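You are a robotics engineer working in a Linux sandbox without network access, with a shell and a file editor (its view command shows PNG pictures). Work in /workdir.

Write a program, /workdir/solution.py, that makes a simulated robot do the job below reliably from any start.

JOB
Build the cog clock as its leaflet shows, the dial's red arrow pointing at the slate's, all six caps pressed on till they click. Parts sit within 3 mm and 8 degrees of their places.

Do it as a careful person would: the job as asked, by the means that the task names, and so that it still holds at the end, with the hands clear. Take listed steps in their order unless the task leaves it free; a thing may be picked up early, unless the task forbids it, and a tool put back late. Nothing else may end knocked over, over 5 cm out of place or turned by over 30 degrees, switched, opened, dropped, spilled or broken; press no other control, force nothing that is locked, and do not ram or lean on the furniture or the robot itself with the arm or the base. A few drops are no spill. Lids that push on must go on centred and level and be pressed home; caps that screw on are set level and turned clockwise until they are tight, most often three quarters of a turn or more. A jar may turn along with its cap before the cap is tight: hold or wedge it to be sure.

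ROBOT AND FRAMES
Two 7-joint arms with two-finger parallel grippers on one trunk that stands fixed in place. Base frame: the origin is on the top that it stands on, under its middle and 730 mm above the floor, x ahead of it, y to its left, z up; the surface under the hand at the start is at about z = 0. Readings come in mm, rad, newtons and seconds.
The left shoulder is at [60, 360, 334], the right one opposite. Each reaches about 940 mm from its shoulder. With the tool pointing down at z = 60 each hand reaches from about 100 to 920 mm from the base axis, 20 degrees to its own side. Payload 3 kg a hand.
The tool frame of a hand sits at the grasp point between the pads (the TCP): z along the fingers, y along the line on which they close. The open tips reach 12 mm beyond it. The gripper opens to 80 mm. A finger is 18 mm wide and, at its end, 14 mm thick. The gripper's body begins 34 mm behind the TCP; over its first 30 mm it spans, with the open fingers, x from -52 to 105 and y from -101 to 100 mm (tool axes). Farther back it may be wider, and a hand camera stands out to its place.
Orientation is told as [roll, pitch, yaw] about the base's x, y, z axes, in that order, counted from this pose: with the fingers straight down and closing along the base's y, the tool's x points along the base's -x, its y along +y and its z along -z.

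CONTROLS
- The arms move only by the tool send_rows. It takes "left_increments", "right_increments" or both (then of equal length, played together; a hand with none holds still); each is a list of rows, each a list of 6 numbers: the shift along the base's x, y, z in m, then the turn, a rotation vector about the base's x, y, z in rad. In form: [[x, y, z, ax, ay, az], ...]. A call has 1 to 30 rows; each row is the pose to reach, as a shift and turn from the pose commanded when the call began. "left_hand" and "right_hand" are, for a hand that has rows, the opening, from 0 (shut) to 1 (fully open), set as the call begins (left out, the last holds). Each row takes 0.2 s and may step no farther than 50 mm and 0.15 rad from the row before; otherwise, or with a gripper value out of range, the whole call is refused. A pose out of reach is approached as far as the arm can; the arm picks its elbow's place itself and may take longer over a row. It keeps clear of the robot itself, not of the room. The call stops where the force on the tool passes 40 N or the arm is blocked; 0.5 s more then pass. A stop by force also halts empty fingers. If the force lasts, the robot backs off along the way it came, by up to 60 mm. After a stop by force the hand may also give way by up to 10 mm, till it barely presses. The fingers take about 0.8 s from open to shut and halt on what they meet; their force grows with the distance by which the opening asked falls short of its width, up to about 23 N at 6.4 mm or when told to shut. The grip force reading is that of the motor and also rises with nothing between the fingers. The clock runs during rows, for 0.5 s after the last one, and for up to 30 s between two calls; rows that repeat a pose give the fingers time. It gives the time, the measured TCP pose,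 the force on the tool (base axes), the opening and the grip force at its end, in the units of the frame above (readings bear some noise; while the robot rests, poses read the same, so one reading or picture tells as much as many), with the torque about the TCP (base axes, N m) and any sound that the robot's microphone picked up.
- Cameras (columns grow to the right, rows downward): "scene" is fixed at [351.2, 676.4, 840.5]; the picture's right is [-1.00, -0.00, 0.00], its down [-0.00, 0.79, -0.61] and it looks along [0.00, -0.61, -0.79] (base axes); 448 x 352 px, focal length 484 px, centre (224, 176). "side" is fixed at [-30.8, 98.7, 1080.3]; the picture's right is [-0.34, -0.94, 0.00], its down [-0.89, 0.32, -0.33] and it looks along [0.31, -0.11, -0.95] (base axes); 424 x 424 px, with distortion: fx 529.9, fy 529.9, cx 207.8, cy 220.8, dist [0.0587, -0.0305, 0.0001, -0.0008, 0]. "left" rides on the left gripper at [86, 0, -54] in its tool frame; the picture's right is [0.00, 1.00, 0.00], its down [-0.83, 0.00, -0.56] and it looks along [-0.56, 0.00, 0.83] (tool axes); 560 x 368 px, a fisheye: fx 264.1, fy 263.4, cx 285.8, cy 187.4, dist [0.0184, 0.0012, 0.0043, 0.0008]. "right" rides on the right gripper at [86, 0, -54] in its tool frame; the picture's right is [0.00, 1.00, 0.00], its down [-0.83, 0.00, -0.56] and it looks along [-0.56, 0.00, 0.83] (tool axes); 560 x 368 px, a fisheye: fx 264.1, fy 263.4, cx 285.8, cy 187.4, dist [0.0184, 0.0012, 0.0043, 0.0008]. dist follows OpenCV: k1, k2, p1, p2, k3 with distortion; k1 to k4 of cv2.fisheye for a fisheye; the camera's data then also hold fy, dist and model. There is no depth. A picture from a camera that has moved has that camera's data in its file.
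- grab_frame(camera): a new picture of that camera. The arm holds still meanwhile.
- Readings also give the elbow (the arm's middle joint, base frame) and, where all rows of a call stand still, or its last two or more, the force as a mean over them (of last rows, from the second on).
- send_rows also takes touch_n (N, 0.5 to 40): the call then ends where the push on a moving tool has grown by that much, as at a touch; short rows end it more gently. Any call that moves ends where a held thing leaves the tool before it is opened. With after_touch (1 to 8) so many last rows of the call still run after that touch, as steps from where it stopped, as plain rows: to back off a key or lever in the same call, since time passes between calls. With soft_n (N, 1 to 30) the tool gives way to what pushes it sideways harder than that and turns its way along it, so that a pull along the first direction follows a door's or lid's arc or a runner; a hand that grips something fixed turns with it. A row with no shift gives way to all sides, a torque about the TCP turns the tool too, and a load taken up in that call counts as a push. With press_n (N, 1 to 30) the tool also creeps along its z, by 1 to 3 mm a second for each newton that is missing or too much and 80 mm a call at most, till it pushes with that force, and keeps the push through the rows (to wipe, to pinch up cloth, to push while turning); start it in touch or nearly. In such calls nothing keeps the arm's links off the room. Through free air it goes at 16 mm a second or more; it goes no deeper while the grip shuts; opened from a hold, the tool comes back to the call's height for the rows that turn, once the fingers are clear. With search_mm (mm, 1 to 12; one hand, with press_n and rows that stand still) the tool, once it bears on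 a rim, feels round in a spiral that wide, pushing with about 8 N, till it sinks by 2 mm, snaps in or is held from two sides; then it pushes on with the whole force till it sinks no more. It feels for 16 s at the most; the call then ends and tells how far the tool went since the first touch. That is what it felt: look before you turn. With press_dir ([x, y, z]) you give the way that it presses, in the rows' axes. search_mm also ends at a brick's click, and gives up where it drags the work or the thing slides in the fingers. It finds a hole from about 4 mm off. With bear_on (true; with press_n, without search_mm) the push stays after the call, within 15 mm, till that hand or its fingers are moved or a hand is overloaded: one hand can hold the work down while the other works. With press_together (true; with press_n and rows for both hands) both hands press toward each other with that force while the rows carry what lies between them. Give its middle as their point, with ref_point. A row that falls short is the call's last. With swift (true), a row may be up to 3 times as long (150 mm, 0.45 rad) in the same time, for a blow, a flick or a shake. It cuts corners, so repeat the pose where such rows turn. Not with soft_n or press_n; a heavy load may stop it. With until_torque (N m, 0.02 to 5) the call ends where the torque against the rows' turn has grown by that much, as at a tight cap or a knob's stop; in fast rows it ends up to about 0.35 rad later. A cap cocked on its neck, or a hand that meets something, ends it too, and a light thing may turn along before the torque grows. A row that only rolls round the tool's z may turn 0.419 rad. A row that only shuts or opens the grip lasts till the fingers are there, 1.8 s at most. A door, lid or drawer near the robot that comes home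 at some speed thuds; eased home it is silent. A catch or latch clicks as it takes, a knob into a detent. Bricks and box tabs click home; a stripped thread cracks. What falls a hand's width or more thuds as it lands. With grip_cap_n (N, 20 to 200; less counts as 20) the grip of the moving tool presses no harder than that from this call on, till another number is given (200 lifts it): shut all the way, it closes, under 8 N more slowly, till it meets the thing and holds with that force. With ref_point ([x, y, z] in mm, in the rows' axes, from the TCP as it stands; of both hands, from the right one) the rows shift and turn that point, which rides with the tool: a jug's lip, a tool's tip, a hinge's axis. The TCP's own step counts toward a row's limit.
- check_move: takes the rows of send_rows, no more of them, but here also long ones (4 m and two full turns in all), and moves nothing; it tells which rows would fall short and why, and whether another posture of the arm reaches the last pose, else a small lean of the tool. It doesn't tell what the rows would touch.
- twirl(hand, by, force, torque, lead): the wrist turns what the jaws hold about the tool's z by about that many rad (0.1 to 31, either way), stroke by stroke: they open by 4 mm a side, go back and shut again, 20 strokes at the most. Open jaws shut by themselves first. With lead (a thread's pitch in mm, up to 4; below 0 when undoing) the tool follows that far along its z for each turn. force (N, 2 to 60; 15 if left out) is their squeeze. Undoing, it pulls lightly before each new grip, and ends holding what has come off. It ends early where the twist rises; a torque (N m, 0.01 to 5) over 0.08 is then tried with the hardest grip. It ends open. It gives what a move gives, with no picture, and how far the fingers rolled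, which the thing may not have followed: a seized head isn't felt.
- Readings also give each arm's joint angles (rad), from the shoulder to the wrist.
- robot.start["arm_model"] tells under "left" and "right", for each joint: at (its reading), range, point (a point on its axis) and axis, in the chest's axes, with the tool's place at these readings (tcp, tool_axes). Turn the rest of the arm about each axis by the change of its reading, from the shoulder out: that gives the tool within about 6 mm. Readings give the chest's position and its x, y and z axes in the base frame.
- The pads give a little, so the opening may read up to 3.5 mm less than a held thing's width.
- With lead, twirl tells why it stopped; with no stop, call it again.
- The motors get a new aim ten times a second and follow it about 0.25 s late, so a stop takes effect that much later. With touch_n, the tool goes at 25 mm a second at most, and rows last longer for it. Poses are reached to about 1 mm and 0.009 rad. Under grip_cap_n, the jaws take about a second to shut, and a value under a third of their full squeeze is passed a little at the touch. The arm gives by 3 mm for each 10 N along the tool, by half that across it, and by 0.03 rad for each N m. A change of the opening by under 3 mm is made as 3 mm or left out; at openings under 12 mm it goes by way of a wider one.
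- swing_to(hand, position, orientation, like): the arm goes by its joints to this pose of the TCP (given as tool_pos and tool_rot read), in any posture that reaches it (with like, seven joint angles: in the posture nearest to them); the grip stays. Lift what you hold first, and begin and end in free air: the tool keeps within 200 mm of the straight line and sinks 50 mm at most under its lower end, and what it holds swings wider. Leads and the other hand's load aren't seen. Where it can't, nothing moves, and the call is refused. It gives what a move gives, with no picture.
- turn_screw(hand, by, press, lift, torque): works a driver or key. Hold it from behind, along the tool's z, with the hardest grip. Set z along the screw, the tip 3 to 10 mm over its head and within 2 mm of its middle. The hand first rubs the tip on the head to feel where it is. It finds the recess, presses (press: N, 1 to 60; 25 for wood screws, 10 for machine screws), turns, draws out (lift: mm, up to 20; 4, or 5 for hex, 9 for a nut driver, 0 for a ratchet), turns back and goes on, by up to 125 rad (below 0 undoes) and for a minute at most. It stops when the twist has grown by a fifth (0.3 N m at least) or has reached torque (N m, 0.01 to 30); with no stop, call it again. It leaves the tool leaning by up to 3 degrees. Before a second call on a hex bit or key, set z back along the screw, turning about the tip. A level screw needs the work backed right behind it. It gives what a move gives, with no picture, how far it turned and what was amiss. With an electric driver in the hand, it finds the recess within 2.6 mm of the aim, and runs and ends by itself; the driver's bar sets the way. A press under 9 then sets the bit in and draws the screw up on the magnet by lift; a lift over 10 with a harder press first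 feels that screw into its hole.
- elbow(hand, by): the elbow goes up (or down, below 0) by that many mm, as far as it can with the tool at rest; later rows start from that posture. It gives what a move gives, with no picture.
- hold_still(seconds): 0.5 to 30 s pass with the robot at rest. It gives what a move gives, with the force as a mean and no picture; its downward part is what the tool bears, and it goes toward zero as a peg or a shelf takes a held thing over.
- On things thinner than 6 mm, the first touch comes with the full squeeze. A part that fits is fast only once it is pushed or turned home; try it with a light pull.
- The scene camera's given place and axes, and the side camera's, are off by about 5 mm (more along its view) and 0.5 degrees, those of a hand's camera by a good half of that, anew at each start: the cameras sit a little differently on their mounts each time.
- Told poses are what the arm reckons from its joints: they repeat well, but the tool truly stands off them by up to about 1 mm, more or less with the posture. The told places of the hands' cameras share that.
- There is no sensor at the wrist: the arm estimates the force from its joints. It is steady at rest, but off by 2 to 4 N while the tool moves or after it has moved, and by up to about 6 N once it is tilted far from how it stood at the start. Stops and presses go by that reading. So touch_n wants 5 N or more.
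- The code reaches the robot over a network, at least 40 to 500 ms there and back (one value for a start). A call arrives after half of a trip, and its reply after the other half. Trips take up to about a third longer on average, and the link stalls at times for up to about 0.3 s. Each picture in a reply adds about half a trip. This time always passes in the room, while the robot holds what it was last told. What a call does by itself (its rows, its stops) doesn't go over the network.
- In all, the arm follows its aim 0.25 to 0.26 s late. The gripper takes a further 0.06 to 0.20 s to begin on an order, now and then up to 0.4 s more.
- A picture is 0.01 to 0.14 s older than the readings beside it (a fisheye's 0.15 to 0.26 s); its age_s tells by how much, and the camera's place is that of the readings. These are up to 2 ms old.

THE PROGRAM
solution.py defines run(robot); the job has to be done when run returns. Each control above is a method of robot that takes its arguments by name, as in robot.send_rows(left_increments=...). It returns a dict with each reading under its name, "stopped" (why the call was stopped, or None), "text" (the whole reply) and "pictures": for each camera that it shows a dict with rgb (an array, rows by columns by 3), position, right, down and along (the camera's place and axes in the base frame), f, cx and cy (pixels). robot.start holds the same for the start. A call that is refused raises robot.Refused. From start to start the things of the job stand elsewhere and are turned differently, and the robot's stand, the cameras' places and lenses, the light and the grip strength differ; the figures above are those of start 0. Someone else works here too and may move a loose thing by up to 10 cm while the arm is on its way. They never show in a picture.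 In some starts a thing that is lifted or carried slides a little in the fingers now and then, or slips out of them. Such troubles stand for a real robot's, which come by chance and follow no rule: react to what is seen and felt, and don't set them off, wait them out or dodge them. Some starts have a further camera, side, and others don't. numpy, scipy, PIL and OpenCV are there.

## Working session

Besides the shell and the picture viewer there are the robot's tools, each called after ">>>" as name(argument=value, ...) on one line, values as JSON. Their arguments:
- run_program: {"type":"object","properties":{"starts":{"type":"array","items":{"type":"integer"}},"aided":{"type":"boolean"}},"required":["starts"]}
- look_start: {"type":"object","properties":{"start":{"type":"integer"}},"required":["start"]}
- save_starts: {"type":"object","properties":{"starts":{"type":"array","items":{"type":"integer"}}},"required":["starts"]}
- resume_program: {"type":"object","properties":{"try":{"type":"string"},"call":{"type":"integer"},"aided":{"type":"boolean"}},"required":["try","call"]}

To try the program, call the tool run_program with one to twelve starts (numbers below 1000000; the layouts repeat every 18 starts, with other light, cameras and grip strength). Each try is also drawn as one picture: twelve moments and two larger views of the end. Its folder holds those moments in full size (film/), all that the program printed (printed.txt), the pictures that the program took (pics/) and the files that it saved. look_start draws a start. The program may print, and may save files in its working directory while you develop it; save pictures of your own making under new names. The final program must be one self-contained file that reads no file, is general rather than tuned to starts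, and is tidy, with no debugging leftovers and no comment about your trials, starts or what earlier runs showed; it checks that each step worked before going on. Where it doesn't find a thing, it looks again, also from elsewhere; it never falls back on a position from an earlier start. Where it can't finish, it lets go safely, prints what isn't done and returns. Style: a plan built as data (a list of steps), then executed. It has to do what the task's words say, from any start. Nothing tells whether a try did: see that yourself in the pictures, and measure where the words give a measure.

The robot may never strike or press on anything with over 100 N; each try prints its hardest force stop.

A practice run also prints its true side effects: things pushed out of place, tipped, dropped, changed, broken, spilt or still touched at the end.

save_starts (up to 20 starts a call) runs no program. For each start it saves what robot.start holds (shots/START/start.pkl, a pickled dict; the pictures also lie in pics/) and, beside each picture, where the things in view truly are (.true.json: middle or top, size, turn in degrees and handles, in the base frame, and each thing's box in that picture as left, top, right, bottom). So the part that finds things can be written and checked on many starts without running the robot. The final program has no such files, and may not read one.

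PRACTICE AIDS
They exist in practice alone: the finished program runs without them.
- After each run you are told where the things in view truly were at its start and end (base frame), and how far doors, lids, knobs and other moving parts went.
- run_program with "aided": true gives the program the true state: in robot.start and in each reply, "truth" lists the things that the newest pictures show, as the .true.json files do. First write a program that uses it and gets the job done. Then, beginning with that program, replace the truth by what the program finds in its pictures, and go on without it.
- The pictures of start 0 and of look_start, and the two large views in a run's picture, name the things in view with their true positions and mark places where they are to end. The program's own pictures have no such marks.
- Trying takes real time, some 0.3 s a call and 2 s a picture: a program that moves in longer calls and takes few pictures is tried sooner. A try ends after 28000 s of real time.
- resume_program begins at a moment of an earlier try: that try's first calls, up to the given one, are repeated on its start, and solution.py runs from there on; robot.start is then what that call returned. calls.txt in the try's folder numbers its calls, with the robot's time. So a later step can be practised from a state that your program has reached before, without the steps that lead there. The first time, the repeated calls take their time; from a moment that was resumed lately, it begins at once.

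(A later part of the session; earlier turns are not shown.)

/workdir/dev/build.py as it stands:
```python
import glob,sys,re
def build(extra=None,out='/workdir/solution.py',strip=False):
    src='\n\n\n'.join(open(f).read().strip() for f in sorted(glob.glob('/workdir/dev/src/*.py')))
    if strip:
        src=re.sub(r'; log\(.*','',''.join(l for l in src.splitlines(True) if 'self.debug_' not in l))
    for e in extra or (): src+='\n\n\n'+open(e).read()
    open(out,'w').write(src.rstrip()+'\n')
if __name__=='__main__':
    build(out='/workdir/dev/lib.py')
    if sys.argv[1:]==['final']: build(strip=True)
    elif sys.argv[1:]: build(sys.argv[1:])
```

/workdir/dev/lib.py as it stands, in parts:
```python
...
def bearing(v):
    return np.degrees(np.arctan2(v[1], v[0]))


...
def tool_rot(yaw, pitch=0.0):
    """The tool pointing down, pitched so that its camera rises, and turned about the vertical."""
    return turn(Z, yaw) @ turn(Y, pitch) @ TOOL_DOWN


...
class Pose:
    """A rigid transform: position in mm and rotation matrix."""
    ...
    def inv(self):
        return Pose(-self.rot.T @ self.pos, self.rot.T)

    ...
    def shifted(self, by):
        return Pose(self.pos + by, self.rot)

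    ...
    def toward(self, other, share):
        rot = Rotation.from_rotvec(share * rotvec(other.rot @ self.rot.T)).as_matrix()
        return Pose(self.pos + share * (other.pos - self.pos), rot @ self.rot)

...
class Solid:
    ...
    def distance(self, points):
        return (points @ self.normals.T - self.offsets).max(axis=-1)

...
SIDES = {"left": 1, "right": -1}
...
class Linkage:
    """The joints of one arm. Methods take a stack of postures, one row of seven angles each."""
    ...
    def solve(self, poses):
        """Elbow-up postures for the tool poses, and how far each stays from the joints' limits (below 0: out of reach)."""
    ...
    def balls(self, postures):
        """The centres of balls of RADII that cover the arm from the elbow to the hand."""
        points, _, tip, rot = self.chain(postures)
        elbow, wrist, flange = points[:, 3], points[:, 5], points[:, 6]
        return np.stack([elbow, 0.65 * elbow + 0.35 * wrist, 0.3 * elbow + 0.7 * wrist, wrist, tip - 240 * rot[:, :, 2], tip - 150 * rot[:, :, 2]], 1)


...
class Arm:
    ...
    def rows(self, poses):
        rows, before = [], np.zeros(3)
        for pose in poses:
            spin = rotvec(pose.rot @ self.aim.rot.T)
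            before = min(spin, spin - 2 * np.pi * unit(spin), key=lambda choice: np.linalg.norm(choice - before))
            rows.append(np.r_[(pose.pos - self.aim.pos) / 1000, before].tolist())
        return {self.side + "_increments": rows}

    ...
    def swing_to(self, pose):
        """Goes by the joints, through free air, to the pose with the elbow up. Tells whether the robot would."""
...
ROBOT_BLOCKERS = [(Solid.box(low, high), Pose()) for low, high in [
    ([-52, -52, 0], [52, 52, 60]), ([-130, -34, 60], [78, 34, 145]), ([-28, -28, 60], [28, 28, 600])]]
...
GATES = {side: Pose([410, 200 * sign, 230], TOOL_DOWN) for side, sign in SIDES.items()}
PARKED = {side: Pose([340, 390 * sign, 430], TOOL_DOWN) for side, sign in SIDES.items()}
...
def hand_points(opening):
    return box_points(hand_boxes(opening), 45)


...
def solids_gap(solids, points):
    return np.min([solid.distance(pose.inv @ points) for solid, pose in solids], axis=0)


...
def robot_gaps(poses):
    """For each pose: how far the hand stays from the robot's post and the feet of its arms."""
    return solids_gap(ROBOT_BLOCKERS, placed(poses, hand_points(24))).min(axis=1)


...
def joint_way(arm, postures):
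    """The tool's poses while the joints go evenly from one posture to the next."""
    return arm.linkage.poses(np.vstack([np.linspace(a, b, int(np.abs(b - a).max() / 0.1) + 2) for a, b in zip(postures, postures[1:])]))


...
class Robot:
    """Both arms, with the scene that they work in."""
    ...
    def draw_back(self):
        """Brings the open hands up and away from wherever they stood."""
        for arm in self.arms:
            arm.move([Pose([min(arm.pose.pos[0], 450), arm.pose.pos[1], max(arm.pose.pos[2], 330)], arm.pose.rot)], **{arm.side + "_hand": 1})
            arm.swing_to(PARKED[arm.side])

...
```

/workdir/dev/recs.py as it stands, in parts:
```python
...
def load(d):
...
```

```bash
cd /workdir; ls runs/019_start3; cat runs/019_start3/printed.txt | head -5; grep -v "^  slate" runs/019_start3/log.txt | grep "entry\|seated\|TROUBLE\|check\|off\|REFUSED\|MOVED\|SLID\|END\|^STEP" | cut -c1-170
```

```text
calls.txt
film
film.png
log.txt
pics
printed.txt
rec.pkl
solution.py
small brass wheel: the small brass wheel does not sit right
cap: the cap has slid too far in the fingers
The clock is built.
STEP 4 big steel wheel lower right t 7 cpu 1
  entry 66 True nudge,brink 0 [0.1, 0.5] at [-0.0, 0.9] depth 3.4 right
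  seated 70 0.4 
STEP 71 big brass wheel upper left t 105 cpu 10
  entry 112 False nudge,brink 0 [0.5, 0.2] at [-0.3, -0.3] depth 2.9 left
  entry 119 True nudge,brink -1 [-0.7, 0.1] at [-0.7, -0.9] depth 4.1 left
  seated 123 0.3 
STEP 124 tall spacer centre t 184 cpu 14
  entry 185 True nudge,brink 0 [0.1, -0.7] at [0.5, -0.1] depth 4.4 left
  seated 189 0.1 
STEP 190 middle spacer upper right t 295 cpu 24
  entry 221 True nudge,brink 0 [0.3, -0.4] at [0.2, -0.6] depth 5.0 left
  seated 225 0.3 
STEP 226 short spacer left t 358 cpu 26
  entry 282 False nudge,brink 0 [-0.1, 0.1] at [-0.6, -0.1] depth 2.9 right
  entry 288 True nudge,brink -1 [-0.9, -0.0] at [-1.2, -0.1] depth 4.7 right
  seated 292 -0.5 
STEP 293 short spacer right t 464 cpu 33
  # 335 swing_to REFUSED it found no way there; nothing moved
  entry 353 False nudge,brink 0 [-0.2, 0.5] at [0.0, -0.5] depth 2.6 right
  load 355 p48 firm sh0.53 net23 d[-0.1, 0.0, -0.0] r[-0.1, -0.0] e[-2.1, 0.5, -1.2] tilt 4/6 ey 0.0 | SLID sh0.61 net37 d[-0.2, -0.0, -0.1] r[-3.8, -0.0]
  entry 359 True nudge,brink -1 [-0.7, -0.0] at [-1.3, -0.3] depth 3.6 right
  seated 363 -0.6 
STEP 364 teal wheel right t 573 cpu 41
  entry 397 True nudge,brink 0 [0.7, 0.4] at [0.6, 0.5] depth 5.3 right
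  seated 401 0.1 
STEP 402 copper wheel left t 628 cpu 44
  entry 438 True nudge,brink 0 [-0.1, -0.5] at [-0.4, -0.5] depth 4.2 left
  seated 442 -0.6 
STEP 451 small brass wheel upper right t 700 cpu 46
  entry 483 False nudge,brink 0 [0.5, 0.5] at [0.6, 1.2] depth 1.1 left
  entry 491 True nudge,brink -1 [-0.8, -0.7] at [-0.5, -0.7] depth 4.5 left
  seated 495 -0.0 
  TROUBLE the small brass wheel does not sit right
  entry 514 True nudge,brink 0 [-0.6, 0.1] at [-0.4, -0.4] depth 4.8 left
  seated 518 0.0 
STEP 519 cap lower right t 796 cpu 50
  load 559 p74 firm sh0.49 net10 d[0.0, -0.2, -0.1] r[-0.0, 0.0] e[1.6, -0.3, -0.1] tilt 13/0 ey 0.0 | SLID sh0.70 net27 d[0.9, -0.2, -0.8] r[-12.7, -0.0]
  TROUBLE the cap has slid too far in the fingers
  entry 593 True nudge,brink 0 [-0.2, 0.0] at [-0.4, -0.5] depth 4.3 left
  seated 596 1.2 
STEP 604 cap upper left t 925 cpu 55
  entry 640 True nudge,brink 0 [0.1, 0.1] at [-0.9, 0.3] depth 4.9 right
  seated 643 1.3 
STEP 651 cap left t 994 cpu 58
  entry 692 True nudge,brink 0 [-0.1, -0.0] at [-0.4, 0.4] depth 4.5 right
  seated 695 1.6 
STEP 703 cap right t 1068 cpu 60
  entry 746 True nudge,brink 0 [0.2, 0.3] at [-0.1, 0.9] depth 4.5 right
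  seated 749 1.1 
STEP 757 cap upper right t 1148 cpu 62
  entry 796 True nudge,brink 0 [0.2, 0.1] at [-0.3, 0.1] depth 5.3 left
  seated 799 1.4 
STEP 807 dial centre t 1224 cpu 64
  entry 842 False nudge,brink 0 [0.5, -0.5] at [0.7, 0.3] depth 1.6 right
  entry 849 False nudge,brink -1 [-1.3, -0.3] at [-1.1, -0.3] depth -0.4 right
  entry 856 True nudge,brink 1 [1.4, -1.3] at [1.3, 0.5] depth 4.5 right
  seated 860 1.1 
STEP 861 hour hand centre t 1312 cpu 70
  entry 880 True nudge,brink 0 [-0.0, 0.2] at [-0.3, 0.8] depth 4.4 right
  seated 884 0.0 
STEP 893 minute hand centre t 1360 cpu 72
  # 902 check left hand would fall short: row 5, 6, 7, 8, 9 (row 5: the arm would meet the other arm; short by 30.0 mm and 0.0 rad; another post
  # 903 check left hand would fall short: row 5, 6, 7, 8 (row 5: the arm would meet the other arm; short by 30.0 mm and 0.0 rad; another posture
  # 904 check left hand would fall short: row 5, 6, 7, 8, 9 (row 5: the arm would meet the other arm; short by 30.0 mm and 0.0 rad; another post
  # 905 check left hand would fall short: row 12, 13, 14 (row 12: the arm would meet the other arm; short by 18.0 mm and 0.0 rad; another postur
  # 906 check left hand would fall short: row 12, 13, 14 (row 12: the arm would meet the other arm; short by 18.0 mm and 0.0 rad; another postur
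  # 907 check left hand would fall short: row 22, 23, 24, 25, 26 (row 22: the arm would meet the other arm; short by 28.0 mm and 0.0 rad; anothe
  # 908 check left hand would fall short: row 22, 23, 24, 25, 26 (row 22: the arm would meet the other arm; short by 31.0 mm and 0.0 rad; anothe
  # 919 check left hand would fall short: row 5, 6, 7, 8, 9 (row 5: the arm would meet the other arm; short by 29.0 mm and 0.0 rad; another post
  # 920 check left hand would fall short: row 5, 6, 7, 8, 9 (row 5: the arm would meet the other arm; short by 29.0 mm and 0.0 rad; another post
  # 921 check left hand would fall short: row 12, 13 (row 12: the arm would meet the other arm; short by 17.0 mm and 0.0 rad; another posture of
  # 922 check left hand would fall short: row 12, 13 (row 12: the arm would meet the other arm; short by 17.0 mm and 0.0 rad; another posture of
  # 923 check left hand would fall short: row 22, 23, 24, 25, 26 (row 22: the arm would meet the other arm; short by 27.0 mm and 0.0 rad; anothe
  # 924 check left hand would fall short: row 22, 23, 24, 25, 26 (row 22: the arm would meet the other arm; short by 31.0 mm and 0.0 rad; anothe
  # 935 check left hand would fall short: row 6, 7, 8, 9, 10, 11 (row 6: the arm would meet the other arm; short by 18.0 mm and 0.0 rad; another
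  # 936 check left hand would fall short: row 6, 7, 8, 9, 10, 11 (row 6: the arm would meet the other arm; short by 15.0 mm and 0.0 rad; another
  # 937 check left hand would fall short: row 13, 14, 15, 16, 17, 18 (row 13: the arm would meet the other arm; short by 37.0 mm and 0.0 rad; an
  # 938 check left hand would fall short: row 13, 14, 15, 16, 17, 18 (row 13: the arm would meet the other arm; short by 37.0 mm and 0.0 rad; an
  # 939 check left hand would fall short: row 20, 21, 22, 23, 24, 25 (row 20: the arm would meet the other arm; short by 48.0 mm and 0.0 rad; an
  # 940 check left hand would fall short: row 20, 21, 22, 23, 24, 25 (row 20: the arm would meet the other arm; short by 39.0 mm and 0.0 rad; an
  # 952 check left hand would fall short: row 2, 3, 4, 5, 6, 7, 8, 9, 10, 11 (row 2: the arm would meet the other arm; short by 10.0 mm and 0.10
  entry 962 True nudge,brink 0 [-0.1, -0.0] at [0.1, 0.6] depth 5.1 left
  seated 966 -0.4 
STEP 975 cap centre t 1481 cpu 82
  # 1003 check left hand would fall short: row 5, 6, 7, 8, 9 (row 5: the arm would meet the robot's body; short by 21.0 mm and 0.0 rad; no clear 
  # 1004 check left hand would fall short: row 5, 6, 7, 8, 9 (row 5: the arm would meet the robot's body; short by 27.0 mm and 0.0 rad; no clear 
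  # 1005 check left hand would fall short: row 5, 6, 7, 8, 9 (row 5: the arm would meet the robot's body; short by 28.0 mm and 0.0 rad; no clear 
  # 1006 check left hand would fall short: row 14, 15, 16, 17, 18 (row 14: the arm would meet the robot's body; short by 39.0 mm and 0.0 rad; no 
  # 1007 check left hand would fall short: row 14, 15, 16, 17, 18 (row 14: the arm would meet the robot's body; short by 39.0 mm and 0.0 rad; no 
  # 1008 check left hand would fall short: row 25, 26, 27, 28, 29 (row 25: the arm would meet the robot's body; short by 41.0 mm and 0.0 rad; no 
  # 1009 check left hand would fall short: row 25, 26, 27, 28, 29 (row 25: the arm would meet the robot's body; short by 35.0 mm and 0.0 rad; no 
  entry 1063 True nudge,brink 0 [0.1, 0.1] at [-0.3, 0.3] depth 4.7 left
  seated 1066 1.8 
END 1080 p122 t 1636 cpu 96
```

```bash
cd /workdir && ls -la --time-style=full-iso runs/019_start*/pics/ | awk '{print $7,$9}' | sed -n '4p;8p;100p;250p;260p;270p;500p'; sed -n '/STEP 451/,/STEP 651/p' runs/019_start3/log.txt | cut -c1-200
```

```text
15:59:55.360336029 ..
00:00:00.000000000 000_right.png
00:00:00.000000000 487_left.png
00:00:00.000000000 1125_left.json
00:00:00.000000000 149_left.json
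00:00:00.000000000 197_left.json
STEP 451 small brass wheel upper right t 700 cpu 46
 examine 465 p62 [389.4, 172.4, 17.0] 10 -> ('small brass wheel', [389.9, 174.8, 18.0], 'e[0.9, -0.2, 0.0] tilt 0/0 ey -0.2') 1s
 take 473 small brass wheel 72 ('left', 14.8, 'hub', [0.1, 0.0, 10.1], 'tilt', 0, 'yaw', -83, 'j', [0.2, -0.0, 2.8]) p63 sh0.59 d[0.5, -0.0] 0s
  load 478 p64 firm sh0.53 net33 d[-1.0, 0.0, -0.0] r[0.0, -0.7] e[1.0, 0.1, -0.7] tilt 0/0 ey 1.6 | -9
  slate sh0.83 d[0.2, 0.8, 0.5] yaw -90.0 tilt 0.2
  entry 483 False nudge,brink 0 [0.5, 0.5] at [0.6, 1.2] depth 1.1 left
  load 485 p65 firm sh0.54 net34 d[0.1, 0.0, -0.0] r[-0.0, 0.6] e[0.8, -0.6, -0.8] tilt 0/1 ey 1.5 | -15
  slate sh0.84 d[-0.1, -0.4, 0.6] yaw -90.0 tilt 0.2
  load 487 p66 firm sh0.54 net32 d[-0.2, 0.0, -0.0] r[0.0, -1.5] e[1.1, -0.7, -1.0] tilt 0/1 ey 2.5 | -7
  slate sh0.83 d[-0.2, 0.1, 0.6] yaw -90.0 tilt 0.2
  entry 491 True nudge,brink -1 [-0.8, -0.7] at [-0.5, -0.7] depth 4.5 left
  seated 495 -0.0 
  slate sh0.86 d[0.2, 0.2, 0.7] yaw -90.0 tilt 0.2
  confirm 496 p67 sh0.58 d[-0.1, 0.0, -0.2] dyaw -4.0 e[1.3, -0.1, 0.2] tilt 0/0 ey -1.0
  TROUBLE the small brass wheel does not sit right
 take 506 small brass wheel 72 ('left', 14.8, 'hub', [0.1, -0.0, 10.8], 'tilt', 0, 'yaw', -124, 'j', [0.4, 0.2, 2.2]) p68 sh0.57 d[-0.1, -0.2] 1s
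  load 510 p69 firm sh0.56 net43 d[-1.1, 0.1, -0.0] r[0.0, -1.2] e[0.7, -0.1, -0.6] tilt 0/0 ey 0.1 | -15
  slate sh0.84 d[0.1, -0.3, 0.6] yaw -90.0 tilt 0.2
  entry 514 True nudge,brink 0 [-0.6, 0.1] at [-0.4, -0.4] depth 4.8 left
  # 516 send_rows {'touch_n': 8} [419.2, -49.9, 60.8] F [1.6, -1.6, -0.4] w 14.8 touch 
  seated 518 0.0 
  slate sh0.85 d[0.1, 0.2, 0.9] yaw -90.0 tilt 0.2
  confirm 519 p70 sh0.60 d[0.1, -0.1, -0.3] dyaw -1.1 e[0.7, -0.3, 0.3] tilt 0/0 ey -1.0
STEP 519 cap lower right t 796 cpu 50
 examine 545 p72 [210.6, -199.5, 17.0] 10 -> ('cap', [210.5, -200.5, 18.0], 'e[1.5, -0.5, 0.0] tilt 0/0 ey 0.0') 1s
 take 554 cap 96 ('left', 14.8, 'hub', [-0.2, -0.0, 8.7], 'tilt', 0, 'yaw', -2, 'j', [0.6, 0.0, 2.1]) p73 sh0.71 d[0.3, 0.1] 0s
  load 559 p74 firm sh0.49 net10 d[0.0, -0.2, -0.1] r[-0.0, 0.0] e[1.6, -0.3, -0.1] tilt 13/0 ey 0.0 | SLID sh0.70 net27 d[0.9, -0.2, -0.8] r[-12.7, -0.0]
  slate sh0.73 d[-0.2, -0.5, 0.3] yaw -90.0 tilt 0.4
  TROUBLE the cap has slid too far in the fingers
  # 565 send_rows {'touch_n': 7} [351.8, 186.4, 27.8] F [1.1, -2.3, -0.9] w 14.8 touch 
 aside 567 [349.4, 186.2, 18.0] tilt 0
 examine 578 p76 [349.4, 186.2, 18.0] 12 -> ('cap', [349.7, 187.1, 18.0], 'e[0.8, 0.1, 0.0] tilt 0/0 ey 0.0') 1s
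 take 586 cap 96 ('left', 14.8, 'hub', [0.5, -0.0, 10.3], 'tilt', 12, 'yaw', -134, 'j', [0.2, -0.2, 2.8]) p77 sh0.61 d[-0.4, -0.4] 0s
  load 591 p78 firm sh0.44 net7 d[-1.3, 0.0, -0.1] r[-0.0, 0.0] e[1.0, -0.1, -0.7] tilt 0/0 ey 0.0 | 11
  slate sh0.80 d[-0.1, -0.0, 0.7] yaw -89.9 tilt 0.3
  entry 593 True nudge,brink 0 [-0.2, 0.0] at [-0.4, -0.5] depth 4.3 left
  seated 596 1.2 
  slate sh0.82 d[-0.2, 0.3, 0.5] yaw -89.9 tilt 0.2
  confirm 597 p79 sh0.61 d[0.2, -0.2, 1.3] dyaw 0.0 e[0.5, 0.3, -0.2] tilt 0/0 ey 0.0
  # 602 send_rows {'touch_n': 20} [333.4, -63.0, 60.7] F [1.4, -0.8, 1.4] w 0.0 touch ['heard: snap']
STEP 604 cap upper left t 925 cpu 55
 examine 624 p81 [237.4, 165.5, 17.0] 10 -> ('cap', [238.3, 164.9, 18.0], 'e[1.4, -0.1, 0.0] tilt 0/0 ey 0.0') 1s
 take 632 cap 96 ('right', 14.8, 'hub', [0.6, 0.0, 8.9], 'tilt', 0, 'yaw', 118, 'j', [0.5, -0.0, 2.2]) p82 sh0.59 d[-1.2, -0.3] 0s
  load 637 p83 firm sh0.61 net23 d[-0.8, 0.0, -0.1] r[-0.0, -0.0] e[1.0, 0.3, 0.3] tilt 0/0 ey 0.0 | -2
  slate sh0.85 d[1.2, -0.8, 1.1] yaw -90.1 tilt 0.2
  entry 640 True nudge,brink 0 [0.1, 0.1] at [-0.9, 0.3] depth 4.9 right
  seated 643 1.3 
  slate sh0.88 d[0.1, 0.1, 1.1] yaw -90.1 tilt 0.2
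  confirm 644 p84 sh0.48 d[0.1, 0.0, 1.4] dyaw 0.0 e[1.5, -1.1, 0.6] tilt 0/0 ey 0.0
  # 649 send_rows {'touch_n': 20} [398.9, 63.5, 61.1] F [-0.2, 1.0, 1.8] w 0.0 touch ['heard: snap']
STEP 651 cap left t 994 cpu 58
```

```bash
cd /workdir && grep -v "^  slate" runs/019_start1/log.txt | awk '/check /{n++; if(n%12!=1) next} {print}' | grep "entry\|TROUBLE\|check\|off\|REFUSED\|MOVED\|SLID\|END\|^STEP\|take\|aside" | cut -c1-185 | head -120
```

```text
STEP 4 big steel wheel lower right t 7 cpu 1
 take 57 big steel wheel 72 ('right', 15.1, 'hub', [-0.1, -0.0, 10.7], 'tilt', 0, 'yaw', -173, 'j', [0.3, 0.0, 2.6]) p12 sh0.47 d[-0.6, 0.2] 1s
  entry 67 False nudge,brink 0 [-0.6, 0.0] at [0.9, -0.4] depth 3.1 right
  entry 74 False nudge,brink -1 [-1.4, 0.1] at [-1.2, -0.2] depth 1.1 right
  entry 80 True nudge,brink 1 [1.3, -0.3] at [0.8, -0.2] depth 4.4 right
STEP 85 big brass wheel upper left t 126 cpu 10
 take 112 big brass wheel 72 ('left', 15.1, 'hub', [0.2, -0.0, 10.6], 'tilt', 0, 'yaw', -106, 'j', [0.3, 0.0, 2.7]) p19 sh0.65 d[0.4, 0.3] 1s
  entry 121 True nudge,brink 0 [0.3, 0.2] at [0.3, 0.1] depth 4.1 left
STEP 126 tall spacer centre t 187 cpu 13
 take 159 tall spacer 96 ('right', 15.1, 'hub', [-0.3, 0.0, 17.1], 'tilt', 25, 'yaw', 19, 'j', [0.5, 0.0, 2.2]) p24 sh0.68 d[0.2, 0.3] 1s
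  entry 168 True nudge,brink 0 [0.3, -0.4] at [-0.2, 0.1] depth 5.0 right
STEP 173 middle spacer upper right t 260 cpu 15
  # 200 swing_to REFUSED it found no way there; nothing moved
 take 209 middle spacer 96 ('right', 15.1, 'hub', [-0.0, 0.0, 4.5], 'tilt', 0, 'yaw', 160, 'j', [0.9, 0.4, 1.5]) p29 sh0.82 d[-2.6, -0.6] 1s
  entry 218 True nudge,brink 0 [-0.8, -0.9] at [-0.2, -0.5] depth 4.5 right
STEP 223 short spacer left t 337 cpu 18
 take 246 short spacer 96 ('right', 15.1, 'hub', [-0.2, -0.0, 9.5], 'tilt', 0, 'yaw', -100, 'j', [0.4, 0.0, 2.4]) p34 sh0.61 d[-0.5, 0.1] 0s
  entry 257 True nudge,brink 0 [-0.1, -0.5] at [-1.2, 0.1] depth 5.0 right
STEP 262 short spacer right t 405 cpu 22
  # 291 check right hand would fall short: row 5 (row 5: the arm would meet the other arm; short by 6.0 mm and 0.0 rad; another posture of the a
 take 300 short spacer 96 ('right', 15.1, 'hub', [0.2, 0.0, 9.3], 'tilt', 0, 'yaw', 105, 'j', [0.6, 0.0, 2.1]) p39 sh0.52 d[-1.3, 0.1] 1s
  # 312 check right hand would fall short: row 1, 2, 3, 4 (row 1: the arm would meet the other arm; short by 5.0 mm and 0.0 rad; another posture
  # 324 check right hand would fall short: row 1, 2, 3, 4 (row 1: the arm would meet the other arm; short by 5.0 mm and 0.0 rad; another posture
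  # 336 check right hand would fall short: row 1, 2, 3, 4 (row 1: the arm would meet the other arm; short by 5.0 mm and 0.0 rad; another posture
  # 348 check right hand would fall short: row 1, 2, 3, 4 (row 1: the arm would meet the other arm; short by 5.0 mm and 0.0 rad; another posture
  # 360 check right hand would fall short: row 1, 2, 3, 4 (row 1: the arm would meet the other arm; short by 5.0 mm and 0.0 rad; another posture
  # 372 check right hand would fall short: row 1, 2, 3, 4 (row 1: the arm would meet the other arm; short by 5.0 mm and 0.0 rad; another posture
  # 384 check right hand would fall short: row 1, 2, 3, 4 (row 1: the arm would meet the other arm; short by 5.0 mm and 0.0 rad; another posture
  # 396 check right hand would fall short: row 1, 2, 3, 4 (row 1: the arm would meet the other arm; short by 5.0 mm and 0.0 rad; another posture
  TROUBLE the short spacer can't be brought to its pin as it is held
 aside 402 [366.9, 286.7, 17.0] tilt 0
 take 429 short spacer 96 ('left', 14.8, 'hub', [-0.2, -0.0, 11.0], 'tilt', 12, 'yaw', -134, 'j', [0.2, -0.4, 2.8]) p42 sh0.56 d[-0.4, -0.2] 0s
  load 434 p43 firm sh0.35 net0 d[2.1, 0.0, 0.1] r[-0.0, 0.0] e[0.3, -3.3, -1.6] tilt 4/1 ey 0.0 | SLID sh0.57 net25 d[-1.5, 0.1, 3.7] r[3.8, -0.0]
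  entry 437 True nudge,brink 0 [0.2, -0.2] at [-0.6, -0.0] depth 4.2 left
STEP 442 teal wheel right t 580 cpu 47
 take 474 teal wheel 72 ('right', 15.1, 'hub', [-0.1, 0.0, 10.5], 'tilt', 0, 'yaw', 8, 'j', [0.3, 0.0, 2.5]) p47 sh0.71 d[-0.4, -0.3] 1s
  entry 483 True nudge,brink 0 [-0.4, 0.0] at [-0.4, 0.3] depth 4.4 right
STEP 488 copper wheel left t 649 cpu 50
 take 520 copper wheel 72 ('left', 15.1, 'hub', [-0.2, -0.0, 10.2], 'tilt', 0, 'yaw', -141, 'j', [0.3, 0.0, 2.6]) p52 sh0.42 d[0.1, -0.4] 1s
  entry 527 True nudge,brink 0 [0.1, 0.2] at [0.4, 0.3] depth 4.7 left
STEP 532 small brass wheel upper right t 711 cpu 52
 take 559 small brass wheel 72 ('left', 14.8, 'hub', [-0.3, -0.0, 12.7], 'tilt', 12, 'yaw', 105, 'j', [0.2, 0.0, 2.8]) p57 sh0.66 d[-0.6, -0.6] 1s
  entry 569 True nudge,brink 0 [-0.4, -0.1] at [0.1, -0.1] depth 4.3 left
STEP 574 cap lower right t 781 cpu 54
 take 604 cap 96 ('right', 15.1, 'hub', [-0.4, 0.0, 8.3], 'tilt', 0, 'yaw', 133, 'j', [0.5, 0.0, 2.2]) p62 sh0.59 d[-1.4, -0.5] 0s
  entry 613 True nudge,brink 0 [0.0, 0.4] at [0.2, -0.6] depth 3.4 right
STEP 624 cap upper left t 857 cpu 57
 take 683 cap 96 ('left', 15.1, 'hub', [0.3, -0.0, 8.4], 'tilt', 0, 'yaw', -117, 'j', [0.7, 0.6, 2.0]) p69 sh0.74 d[-0.9, -0.7] 1s
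  entry 692 True nudge,brink 0 [-0.1, 0.3] at [0.2, -0.1] depth 4.6 left
STEP 703 cap left t 974 cpu 62
 take 731 cap 96 ('right', 15.1, 'hub', [0.4, 0.0, 8.2], 'tilt', 0, 'yaw', 135, 'j', [0.7, 0.0, 1.8]) p74 sh0.53 d[-2.0, -0.3] 0s
  entry 739 True nudge,brink 0 [0.0, -0.1] at [0.4, -0.1] depth 3.8 right
STEP 750 cap right t 1045 cpu 65
  # 776 check left hand would fall short: row 28, 29, 30 (row 28: joint 4, 7 at its end (1 is at the shoulder); short by 129.0 mm and 0.0 rad; a
  # 798 check right hand would fall short: row 14, 15, 16, 17, 18 (row 14: the arm would meet the other arm; short by 24.0 mm and 0.0 rad; anoth
 take 809 cap 96 None  5s
 take 825 cap 264 ('left', 14.8, 'hub', [-5.4, -0.0, 9.9], 'tilt', 53, 'yaw', 0, 'j', [0.3, 0.3, 2.9]) p79 sh0.59 d[-0.3, 0.0] 2s
 aside 830 [287.3, 226.4, 18.1] tilt 1
 take 859 cap 96 ('right', 15.1, 'hub', [0.1, 0.0, 8.0], 'tilt', 0, 'yaw', 176, 'j', [0.7, 0.0, 1.9]) p82 sh0.61 d[-1.2, -0.9] 0s
  entry 866 True nudge,brink 0 [-0.1, 0.1] at [1.2, -0.0] depth 3.6 right
STEP 877 cap upper right t 1212 cpu 76
 take 888 cap 96 None  3s
  # 891 check right hand would fall short: row 13, 14, 15 (row 13: the arm would meet the robot's body; short by 4.0 mm and 0.0 rad; no clear po
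  # 910 check right hand would fall short: row 7, 8, 9, 10, 11 (row 7: the arm would meet the robot's body; short by 7.0 mm and 0.0 rad; no clea
  # 929 check left hand would fall short: row 29, 30 (row 29: the arm would meet the robot's body; short by 13.0 mm and 0.0 rad; no clear postur
  # 945 check left hand would fall short: row 16, 17, 18 (row 16: the arm would meet the robot's body; short by 11.0 mm and 0.0 rad; no clear po
 take 948 cap 264 None  11s
  TROUBLE no hand can get at the cap
 take 954 cap 96 None  3s
  # 967 check right hand would fall short: row 9, 10, 11 (row 9: the arm would meet the robot's body; short by 8.0 mm and 0.0 rad; no clear post
  # 981 check right hand would fall short: row 20, 21, 22, 23, 24 (row 20: the arm would meet the robot's body; short by 4.0 mm and 0.0 rad; no 
  # 1002 check left hand would fall short: row 16, 17, 18 (row 16: the arm would meet the robot's body; short by 6.0 mm and 0.0 rad; no clear pos
 take 1013 cap 264 None  9s
  TROUBLE no hand can get at the cap
 take 1019 cap 96 None  3s
  # 1024 check right hand would fall short: row 9, 10, 11 (row 9: the arm would meet the robot's body; short by 5.0 mm and 0.0 rad; no clear post
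  # 1040 check right hand would fall short: row 7, 8, 9, 10, 11 (row 7: the arm would meet the robot's body; short by 7.0 mm and 0.0 rad; no clea
  # 1059 check left hand would fall short: row 29, 30 (row 29: the arm would meet the robot's body; short by 10.0 mm and 0.0 rad; no clear postur
  # 1075 check left hand would fall short: row 14, 15, 16, 17, 18 (row 14: the arm would meet the robot's body; short by 4.0 mm and 0.0 rad; no c
 take 1078 cap 264 None  9s
  TROUBLE no hand can get at the cap
 take 1084 cap 96 None  3s
  # 1097 check right hand would fall short: row 9, 10, 11 (row 9: the arm would meet the robot's body; short by 10.0 mm and 0.0 rad; no clear pos
  # 1111 check right hand would fall short: row 20, 21, 22, 23, 24 (row 20: the arm would meet the robot's body; short by 6.0 mm and 0.0 rad; no 
  # 1132 check left hand would fall short: row 16, 17, 18 (row 16: the arm would meet the robot's body; short by 5.0 mm and 0.0 rad; no clear pos
 take 1143 cap 264 None  8s
  TROUBLE no hand can get at the cap
 take 1149 cap 96 None  2s
  # 1154 check right hand would fall short: row 9, 10, 11 (row 9: the arm would meet the robot's body; short by 6.0 mm and 0.0 rad; no clear post
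  # 1170 check right hand would fall short: row 7, 8, 9, 10, 11 (row 7: the arm would meet the robot's body; short by 7.0 mm and 0.0 rad; no clea
  # 1189 check left hand would fall short: row 29, 30 (row 29: the arm would meet the robot's body; short by 11.0 mm and 0.0 rad; no clear postur
  # 1205 check left hand would fall short: row 16, 17, 18 (row 16: the arm would meet the robot's body; short by 12.0 mm and 0.0 rad; no clear po
 take 1208 cap 264 None  7s
  TROUBLE no hand can get at the cap
 take 1214 cap 96 None  3s
  # 1227 check right hand would fall short: row 9, 10, 11 (row 9: the arm would meet the robot's body; short by 10.0 mm and 0.0 rad; no clear pos
  # 1241 check right hand would fall short: row 20, 21, 22, 23, 24 (row 20: the arm would meet the robot's body; short by 4.0 mm and 0.0 rad; no 
  # 1262 check left hand would fall short: row 16, 17, 18 (row 16: the arm would meet the robot's body; short by 8.0 mm and 0.0 rad; no clear pos
 take 1273 cap 264 None  8s
  TROUBLE no hand can get at the cap
 take 1279 cap 96 None  2s
  # 1284 check right hand would fall short: row 9, 10, 11 (row 9: the arm would meet the robot's body; short by 5.0 mm and 0.0 rad; no clear post
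  # 1300 check right hand would fall short: row 7, 8, 9, 10, 11 (row 7: the arm would meet the robot's body; short by 6.0 mm and 0.0 rad; no clea
  # 1319 check left hand would fall short: row 29, 30 (row 29: the arm would meet the robot's body; short by 13.0 mm and 0.0 rad; no clear postur
  # 1335 check left hand would fall short: row 16, 17, 18 (row 16: the arm would meet the robot's body; short by 12.0 mm and 0.0 rad; no clear po
 take 1338 cap 264 None  8s
  TROUBLE no hand can get at the cap
 take 1344 cap 96 None  2s
  # 1357 check right hand would fall short: row 9, 10, 11 (row 9: the arm would meet the robot's body; short by 6.0 mm and 0.0 rad; no clear post
  # 1371 check right hand would fall short: row 20, 21, 22, 23, 24 (row 20: the arm would meet the robot's body; short by 6.0 mm and 0.0 rad; no 
  # 1392 check left hand would fall short: row 16, 17, 18 (row 16: the arm would meet the robot's body; short by 4.0 mm and 0.0 rad; no clear pos
 take 1403 cap 264 None  8s
  TROUBLE no hand can get at the cap
 take 1409 cap 96 None  3s
  # 1414 check right hand would fall short: row 9, 10, 11 (row 9: the arm would meet the robot's body; short by 4.0 mm and 0.0 rad; no clear post
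  # 1430 check right hand would fall short: row 7, 8, 9, 10, 11 (row 7: the arm would meet the robot's body; short by 7.0 mm and 0.0 rad; no clea
  # 1449 check left hand would fall short: row 29, 30 (row 29: the arm would meet the robot's body; short by 10.0 mm and 0.0 rad; no clear postur
  # 1465 check left hand would fall short: row 16, 17, 18 (row 16: the arm would meet the robot's body; short by 12.0 mm and 0.0 rad; no clear po
 take 1468 cap 264 None  9s
  TROUBLE no hand can get at the cap
```

```bash
cd /workdir && grep -h "check" runs/019_start1/log.txt | cut -d' ' -f5- | sed 's/row [0-9, ]*(/(/; s/row [0-9]*: //; s/short by.*//' | sort | uniq -c | sort -rn | head; cat > dev/selfmap.py <<'E'
import pickle,time
def run(robot):
    b=Robot(robot); b.draw_back(); rng=np.random.default_rng(1); out=[]
    for arm in b.arms:
        arm.swing_to(GATES[arm.side]); n=0
        while n<450:
            pos=[rng.uniform(30,260),rng.uniform(-420,420),rng.choice([10,10,40,100,160])]
            pose=Pose(pos,tool_rot(rng.uniform(0,360),rng.choice([-30,0,0,12,25,40,53])))
            q,slack=arm.linkage.solve([pose]); balls=arm.linkage.balls(q)
            hand=robot_gaps([pose])[0]; links=(solids_gap(ROBOT_BLOCKERS,balls[:,2:])-Linkage.RADII[2:]).min()
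            if slack[0]<0.02 or hand<-10 or links<-45 or (hand>70 and links>50): continue
            out_=pose.shifted(X*150+Z*40); q1,s1=arm.linkage.solve([out_])
            if s1[0]<0.02 or abs(q1[0,6]-q[0,6])>2: continue
            way=joint_way(arm,[arm.posture,q1[0]]); way=[way[i] for i in np.linspace(0,len(way)-1,11).round().astype(int)[1:]]
            way+=[out_.toward(pose,s) for s in np.linspace(0,1,21)[1:]]
            try: text=robot.check_move(**arm.rows(way))['text']
            except robot.Refused as e: text='REFUSED'+str(e)
            out.append((arm.side,[(p.pos,p.rot) for p in way],text)); n+=1
        arm.swing_to(PARKED[arm.side])
    pickle.dump((out,{a.side:a.posture for a in b.arms},{k:robot.start[k] for k in('arm_model','chest position','chest axes')}),open('map.pkl','wb'))
E
python dev/build.py dev/selfmap.py
```

```text
    217 check right hand would fall short: (the arm would meet the robot's body; 
    216 check left hand would fall short: (the arm would meet the robot's body; 
    111 check right hand would fall short: (the arm would meet the other arm; 
      4 check left hand would fall short: (joint 2, 4 at its end (1 is at the shoulder); 
      2 check left hand would fall short: (joint 4, 7 at its end (1 is at the shoulder); 
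```

>>> run_program(starts=[1], aided=true)

```text
start 1: the program ran to its end; ended at 331 s after 908 calls; force stops 0; side effects: none; picture: runs/020_start1/film.png
truly, at the start (base frame, mm): slate plaque middle [365.0, 0.0, 52.0], turned -90.0 degrees; big brass wheel middle [472.0, 306.0, 18.0], turned 164.0 degrees; copper wheel middle [460.0, 200.0, 18.0], turned -90.0 degrees; short spacer middle [135.0, 211.0, 5.0], turned -165.0 degrees; big steel wheel middle [489.0, -315.0, 18.0], turned -92.0 degrees; teal wheel middle [476.0, -168.0, 18.0], turned 128.0 degrees; short spacer middle [218.0, 118.0, 17.0], turned 50.0 degrees; small brass wheel middle [330.0, 203.0, 18.0], turned -180.0 degrees; middle spacer middle [227.0, 327.0, 22.0], turned -142.0 degrees; tall spacer middle [154.0, 118.0, 15.0], turned 146.0 degrees; clock dial middle [335.0, -292.0, 18.0], turned -90.0 degrees; hour hand middle [147.0, -41.0, 5.0], turned -101.0 degrees; minute hand middle [140.0, 61.0, 5.0], turned -33.0 degrees; pearl cap middle [237.0, 165.0, 18.0], turned -90.0 degrees; pearl cap middle [143.0, -162.0, 6.0], turned 113.0 degrees; pearl cap middle [65.0, 158.0, 6.0], turned 98.0 degrees
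truly, at the end (base frame, mm): slate plaque middle [365.0, 0.0, 52.0], turned -90.0 degrees; big brass wheel middle [472.0, 306.0, 18.0], turned 164.0 degrees; copper wheel middle [460.0, 200.0, 18.0], turned -90.0 degrees; short spacer middle [135.0, 211.0, 5.0], turned -165.0 degrees; big steel wheel middle [489.0, -315.0, 18.0], turned -92.0 degrees; teal wheel middle [476.0, -168.0, 18.0], turned 128.0 degrees; short spacer middle [218.0, 118.0, 17.0], turned 50.0 degrees; small brass wheel middle [330.0, 203.0, 18.0], turned -180.0 degrees; middle spacer middle [227.0, 327.0, 22.0], turned -142.0 degrees; tall spacer middle [154.0, 118.0, 15.0], turned 146.0 degrees; clock dial middle [335.0, -292.0, 18.0], turned -90.0 degrees; hour hand middle [147.0, -41.0, 5.0], turned -101.0 degrees; minute hand middle [140.0, 61.0, 5.0], turned -33.0 degrees; pearl cap middle [237.0, 165.0, 18.0], turned -90.0 degrees; pearl cap middle [143.0, -162.0, 6.0], turned 113.0 degrees; pearl cap middle [65.0, 158.0, 6.0], turned 98.0 degrees
```

```bash
cd /workdir/dev && cat > t_self.py <<'E'
from recs import *
import re,collections
out,parked,st=pickle.load(open('../runs/020_start1/map.pkl','rb'))
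L={s:Linkage(st['arm_model'][s],Pose(st['chest position'],np.transpose(st['chest axes']))) for s in SIDES}
S=[]  # side, pose, label (ok / body / other), boundary
cnt=collections.Counter()
for side,way,text in out:
    way=[Pose(*p) for p in way]
    m=re.search(r'\(row (\d+): ([^;]*);',text)
    if 'REFUSED' in text: cnt['ref']+=1; continue
    if not m: cnt['ok']+=1; S.append((side,way[-1],'ok',None)); continue
    k=int(m.group(1))-1; why=re.sub(r'[\d,]+ ','',m.group(2))[:40]; cnt[why,k>=10]+=1
    if k>10 and 'meet' in why: S.append((side,way[k-1],'ok',None)); S.append((side,way[k],'body' if 'body' in why else 'other' if 'other' in why else why,text))
if __name__=='__main__':
    print(cnt); print([t for _,_,t in out if 'short' in t][:3]); print(parked)
    for lab in ('body','other'):
      for side in SIDES:
        R=[s for s in S if s[2]==lab and s[0]==side]; print(lab,side,len(R))
        for s in R[:14]:
            p=s[1]; q,sl=L[side].solve([p]); b=L[side].balls(q)
            print(np.round(p.pos),'tilt',round(180-p.tilt),'yaw',round(bearing(-p.rot[:,0])),'hand',[round(float(so.distance(f.inv@(p@hand_points(24))).min())) for so,f in ROBOT_BLOCKERS],'links',np.round(solids_gap(ROBOT_BLOCKERS,b)[0]-Linkage.RADII).tolist())
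E
python t_self.py | cut -c1-420
```

```text
Counter({'ok': 699, ("the arm would meet the robot's body", True): 143, ('the arm would meet the other arm', True): 33, ('the arm would meet the other arm', False): 24, ("the arm would meet the robot's body", False): 1})
["left hand would fall short: row 30 (row 30: the arm would meet the robot's body; short by 4.0 mm and 0.0 rad; no clear posture reaches the last pose from here; it does with the tool turned by [-0.227, 0.14, 0.0] rad about the base axes)", 'left hand would fall short: row 19, 20, 21, 22, 23, 24, 25, 26, 27, 28, 29, 30 (row 19: the arm would meet the other arm; short by 8.0 mm and 0.0 rad; no clear posture reaches th
{'left': array([-9.900e-02, -9.060e-01, -7.000e-03,  2.578e+00, -2.000e-03,
        1.464e+00, -1.050e-01]), 'right': array([-0.101, -0.909, -0.003,  2.581, -0.003,  1.464, -0.103])}
body left 73
[ 221. -367.  100.] tilt 40 yaw 59 hand [183, 183, 207, 525, 416, 469, 21, 92, 74] links [43.0, 75.0, 102.0, 56.0, 135.0, 105.0]
[ 188. -210.   44.] tilt 0 yaw -19 hand [107, 107, 131, 412, 336, 380, 21, 56, 63] links [19.0, 40.0, 64.0, 26.0, 67.0, 78.0]
[275. 338.  18.] tilt 40 yaw -117 hand [141, 145, 165, 29, 56, 81, 486, 390, 439] links [127.0, 40.0, 65.0, 61.0, 84.0, 80.0]
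[ 232. -240.   42.] tilt 0 yaw 26 hand [108, 112, 132, 448, 362, 409, 35, 70, 71] links [29.0, 65.0, 97.0, 50.0, 77.0, 89.0]
[ 219. -237.   18.] tilt 0 yaw 138 hand [143, 138, 167, 466, 376, 410, 26, 42, 66] links [26.0, 59.0, 88.0, 38.0, 70.0, 82.0]
[242. 419.  18.] tilt 12 yaw 107 hand [276, 294, 300, 19, 46, 67, 647, 547, 601] links [131.0, 34.0, 62.0, 61.0, 64.0, 72.0]
[ 152. -186.   16.] tilt 25 yaw -19 hand [97, 90, 121, 392, 323, 364, 22, 36, 48] links [25.0, 56.0, 82.0, 32.0, 102.0, 98.0]
[ 159. -243.   20.] tilt 0 yaw -101 hand [111, 103, 135, 440, 377, 417, 22, 32, 31] links [-0.0, 25.0, 44.0, 42.0, 23.0, 35.0]
[ 142. -154.   58.] tilt 53 yaw -173 hand [18, 22, 33, 339, 305, 338, 21, 38, 20] links [15.0, -60.0, -35.0, 18.0, 58.0, 67.0]
[ 121. -232.   42.] tilt 30 yaw -156 hand [72, 75, 96, 405, 347, 386, 35, 49, 45] links [14.0, 35.0, 51.0, 26.0, 91.0, 80.0]
[ 159. -198.   26.] tilt 0 yaw 175 hand [81, 59, 105, 389, 331, 374, 17, 46, 49] links [15.0, 24.0, 44.0, 8.0, 55.0, 49.0]
[ 205. -269.   30.] tilt 30 yaw -83 hand [99, 95, 115, 428, 347, 395, 15, 40, 39] links [45.0, 61.0, 64.0, 9.0, 54.0, 87.0]
[ 249. -358.   46.] tilt 12 yaw 10 hand [201, 213, 225, 570, 462, 517, 27, 93, 98] links [49.0, 94.0, 102.0, 62.0, 103.0, 96.0]
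[ 131. -170.   10.] tilt 0 yaw 166 hand [62, 46, 86, 356, 310, 345, 29, 22, 25] links [16.0, 8.0, 23.0, -8.0, 68.0, 64.0]
body right 70
[224. 356.  44.] tilt 40 yaw -66 hand [177, 168, 201, 18, 57, 71, 504, 404, 455] links [59.0, 80.0, 89.0, 47.0, 133.0, 102.0]
[150. 187.  18.] tilt 30 yaw -162 hand [104, 92, 128, 24, 38, 53, 395, 325, 366] links [33.0, 66.0, 95.0, 45.0, 111.0, 102.0]
[ 165. -406.   20.] tilt 53 yaw -52 hand [303, 321, 327, 673, 573, 627, 21, 40, 48] links [111.0, 61.0, 79.0, 71.0, 162.0, 108.0]
[181. 193.  40.] tilt 0 yaw 34 hand [70, 88, 94, 34, 52, 36, 405, 320, 365] links [24.0, 36.0, 59.0, 22.0, 74.0, 71.0]
[ 228. -261.   20.] tilt 40 yaw -59 hand [167, 183, 191, 531, 444, 479, 22, 57, 82] links [128.0, 41.0, 68.0, 66.0, 118.0, 97.0]
[244. 274. 102.] tilt 12 yaw -123 hand [164, 157, 180, 26, 109, 71, 494, 401, 443] links [23.0, 61.0, 95.0, 63.0, 72.0, 80.0]
[148. 194.  26.] tilt 12 yaw -126 hand [74, 68, 86, 21, 35, 17, 392, 324, 368] links [17.0, 11.0, 33.0, -10.0, 58.0, 65.0]
[181. 203.  44.] tilt 12 yaw -129 hand [98, 87, 109, 23, 51, 35, 408, 324, 371] links [24.0, 30.0, 56.0, 8.0, 72.0, 53.0]
[187. 282. 112.] tilt 40 yaw -82 hand [122, 95, 131, 33, 76, 30, 411, 344, 388] links [102.0, 109.0, 106.0, 38.0, 89.0, 90.0]
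[136.  75.  18.] tilt 53 yaw 84 hand [45, 42, 69, 29, 59, 48, 351, 299, 337] links [1.0, 26.0, 45.0, 16.0, 6.0, 39.0]
[208.  80.  22.] tilt 53 yaw 104 hand [45, 38, 69, 44, 69, 57, 361, 294, 337] links [7.0, 35.0, 58.0, 22.0, 9.0, 69.0]
[ 167. -310.   48.] tilt 53 yaw 1 hand [154, 171, 178, 511, 423, 476, 27, 67, 88] links [132.0, 40.0, 73.0, 78.0, 172.0, 115.0]
[172. 191.  56.] tilt 0 yaw 38 hand [63, 81, 87, 28, 68, 34, 401, 321, 366] links [34.0, 30.0, 52.0, 38.0, 69.0, 62.0]
[112. 139.  10.] tilt 30 yaw -65 hand [39, 57, 63, 8, 11, 14, 379, 360, 383] links [-4.0, -21.0, -8.0, 43.0, -21.0, 31.0]
other left 14
[263. -58. 182.] tilt 53 yaw -132 hand [124, 57, 89, 310, 241, 280, 96, 172, 131] links [85.0, 18.0, 43.0, 40.0, 45.0, 77.0]
[234. -94. 120.] tilt 40 yaw -142 hand [76, 35, 70, 322, 257, 296, 71, 134, 104] links [70.0, 17.0, 40.0, 35.0, 49.0, 69.0]
[ 131. -231.  178.] tilt 40 yaw 26 hand [131, 73, 96, 402, 337, 377, 36, 141, 59] links [80.0, 43.0, 75.0, 78.0, 155.0, 105.0]
[ 227. -163.  182.] tilt 40 yaw -178 hand [123, 74, 93, 359, 295, 336, 51, 161, 96] links [103.0, 8.0, 28.0, 22.0, 59.0, 88.0]
[ 352. -247.  188.] tilt 53 yaw -180 hand [176, 168, 174, 468, 368, 410, 47, 177, 137] links [36.0, 59.0, 98.0, 93.0, 20.0, 83.0]
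[ 184. -178.  116.] tilt 25 yaw -104 hand [99, 103, 116, 416, 343, 385, 14, 110, 72] links [30.0, 26.0, 51.0, 49.0, 1.0, 45.0]
[ 149. -232.  102.] tilt 0 yaw -141 hand [88, 98, 104, 420, 382, 417, 32, 77, 39] links [38.0, 15.0, 35.0, 37.0, 24.0, 36.0]
[ 292. -363.  188.] tilt 25 yaw 24 hand [215, 216, 235, 577, 461, 506, 93, 184, 164] links [71.0, 133.0, 175.0, 133.0, 193.0, 168.0]
[ 185. -361.  166.] tilt 40 yaw 52 hand [173, 175, 197, 522, 420, 471, 12, 129, 68] links [22.0, 55.0, 83.0, 51.0, 114.0, 80.0]
[ 197. -226.  160.] tilt 12 yaw -150 hand [129, 91, 112, 427, 365, 405, 27, 127, 73] links [58.0, 25.0, 52.0, 52.0, 14.0, 44.0]
[ 229. -339.  102.] tilt 12 yaw 43 hand [175, 193, 199, 535, 459, 504, 30, 109, 82] links [31.0, 71.0, 107.0, 57.0, 83.0, 78.0]
[ 262. -102.  116.] tilt 53 yaw -140 hand [82, 53, 88, 344, 272, 313, 59, 135, 86] links [34.0, 17.0, 39.0, 37.0, 15.0, 60.0]
[ 166. -184.  184.] tilt 12 yaw -153 hand [111, 71, 73, 379, 327, 364, 37, 148, 93] links [100.0, 6.0, 28.0, 22.0, 35.0, 59.0]
[ 137. -137.  172.] tilt 53 yaw -69 hand [98, 80, 97, 412, 342, 391, 23, 136, 63] links [11.0, 46.0, 77.0, 28.0, 21.0, 45.0]
other right 18
[153. 223. 162.] tilt 0 yaw 157 hand [132, 81, 99, 35, 128, 76, 412, 359, 397] links [73.0, 14.0, 36.0, 31.0, 33.0, 45.0]
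[182. 305. 100.] tilt 25 yaw -40 hand [126, 144, 150, -5, 71, 54, 481, 408, 458] links [20.0, 52.0, 79.0, 64.0, 96.0, 72.0]
[219. 379.  20.] tilt 0 yaw -166 hand [218, 236, 242, 39, 79, 104, 580, 498, 546] links [24.0, 60.0, 77.0, 6.0, 29.0, 41.0]
[137. 190. 108.] tilt 12 yaw 73 hand [111, 66, 81, 19, 74, 31, 393, 348, 383] links [47.0, 14.0, 34.0, 39.0, 22.0, 42.0]
[290. 162. 168.] tilt 53 yaw 105 hand [129, 116, 151, 67, 148, 102, 458, 379, 411] links [27.0, 69.0, 106.0, 34.0, 47.0, 95.0]
[113.  84. 164.] tilt 53 yaw 73 hand [90, 39, 55, 31, 128, 82, 356, 302, 345] links [34.0, 24.0, 48.0, 41.0, 12.0, 61.0]
[276. 156. 172.] tilt 40 yaw 135 hand [126, 87, 119, 59, 165, 110, 399, 320, 364] links [49.0, 38.0, 68.0, 68.0, 13.0, 83.0]
[108. 132. 164.] tilt 30 yaw -114 hand [89, 75, 83, 33, 127, 69, 394, 319, 363] links [71.0, 12.0, 33.0, 43.0, 22.0, 57.0]
[133. 237. 172.] tilt 40 yaw -18 hand [126, 88, 101, 35, 135, 55, 420, 346, 389] links [65.0, 54.0, 88.0, 93.0, 146.0, 106.0]
[ 68. 112. 108.] tilt 53 yaw 55 hand [41, 50, 56, 34, 80, 36, 367, 308, 347] links [10.0, 28.0, 50.0, 39.0, 18.0, 28.0]
[244. 217.  52.] tilt 40 yaw 94 hand [159, 154, 183, 26, 63, 73, 492, 396, 448] links [30.0, 70.0, 93.0, 24.0, 39.0, 65.0]
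[119. 162. 114.] tilt 12 yaw 66 hand [89, 45, 58, 40, 80, 50, 361, 327, 359] links [68.0, 4.0, 22.0, 13.0, 38.0, 65.0]
[133. 201. 176.] tilt 0 yaw 80 hand [132, 81, 72, 44, 142, 70, 387, 342, 378] links [96.0, 2.0, 21.0, 13.0, 43.0, 55.0]
[ 92. 184.  48.] tilt 0 yaw 99 hand [40, 44, 64, 57, 64, 47, 364, 331, 364] links [33.0, -15.0, -5.0, -12.0, 49.0, 53.0]
```

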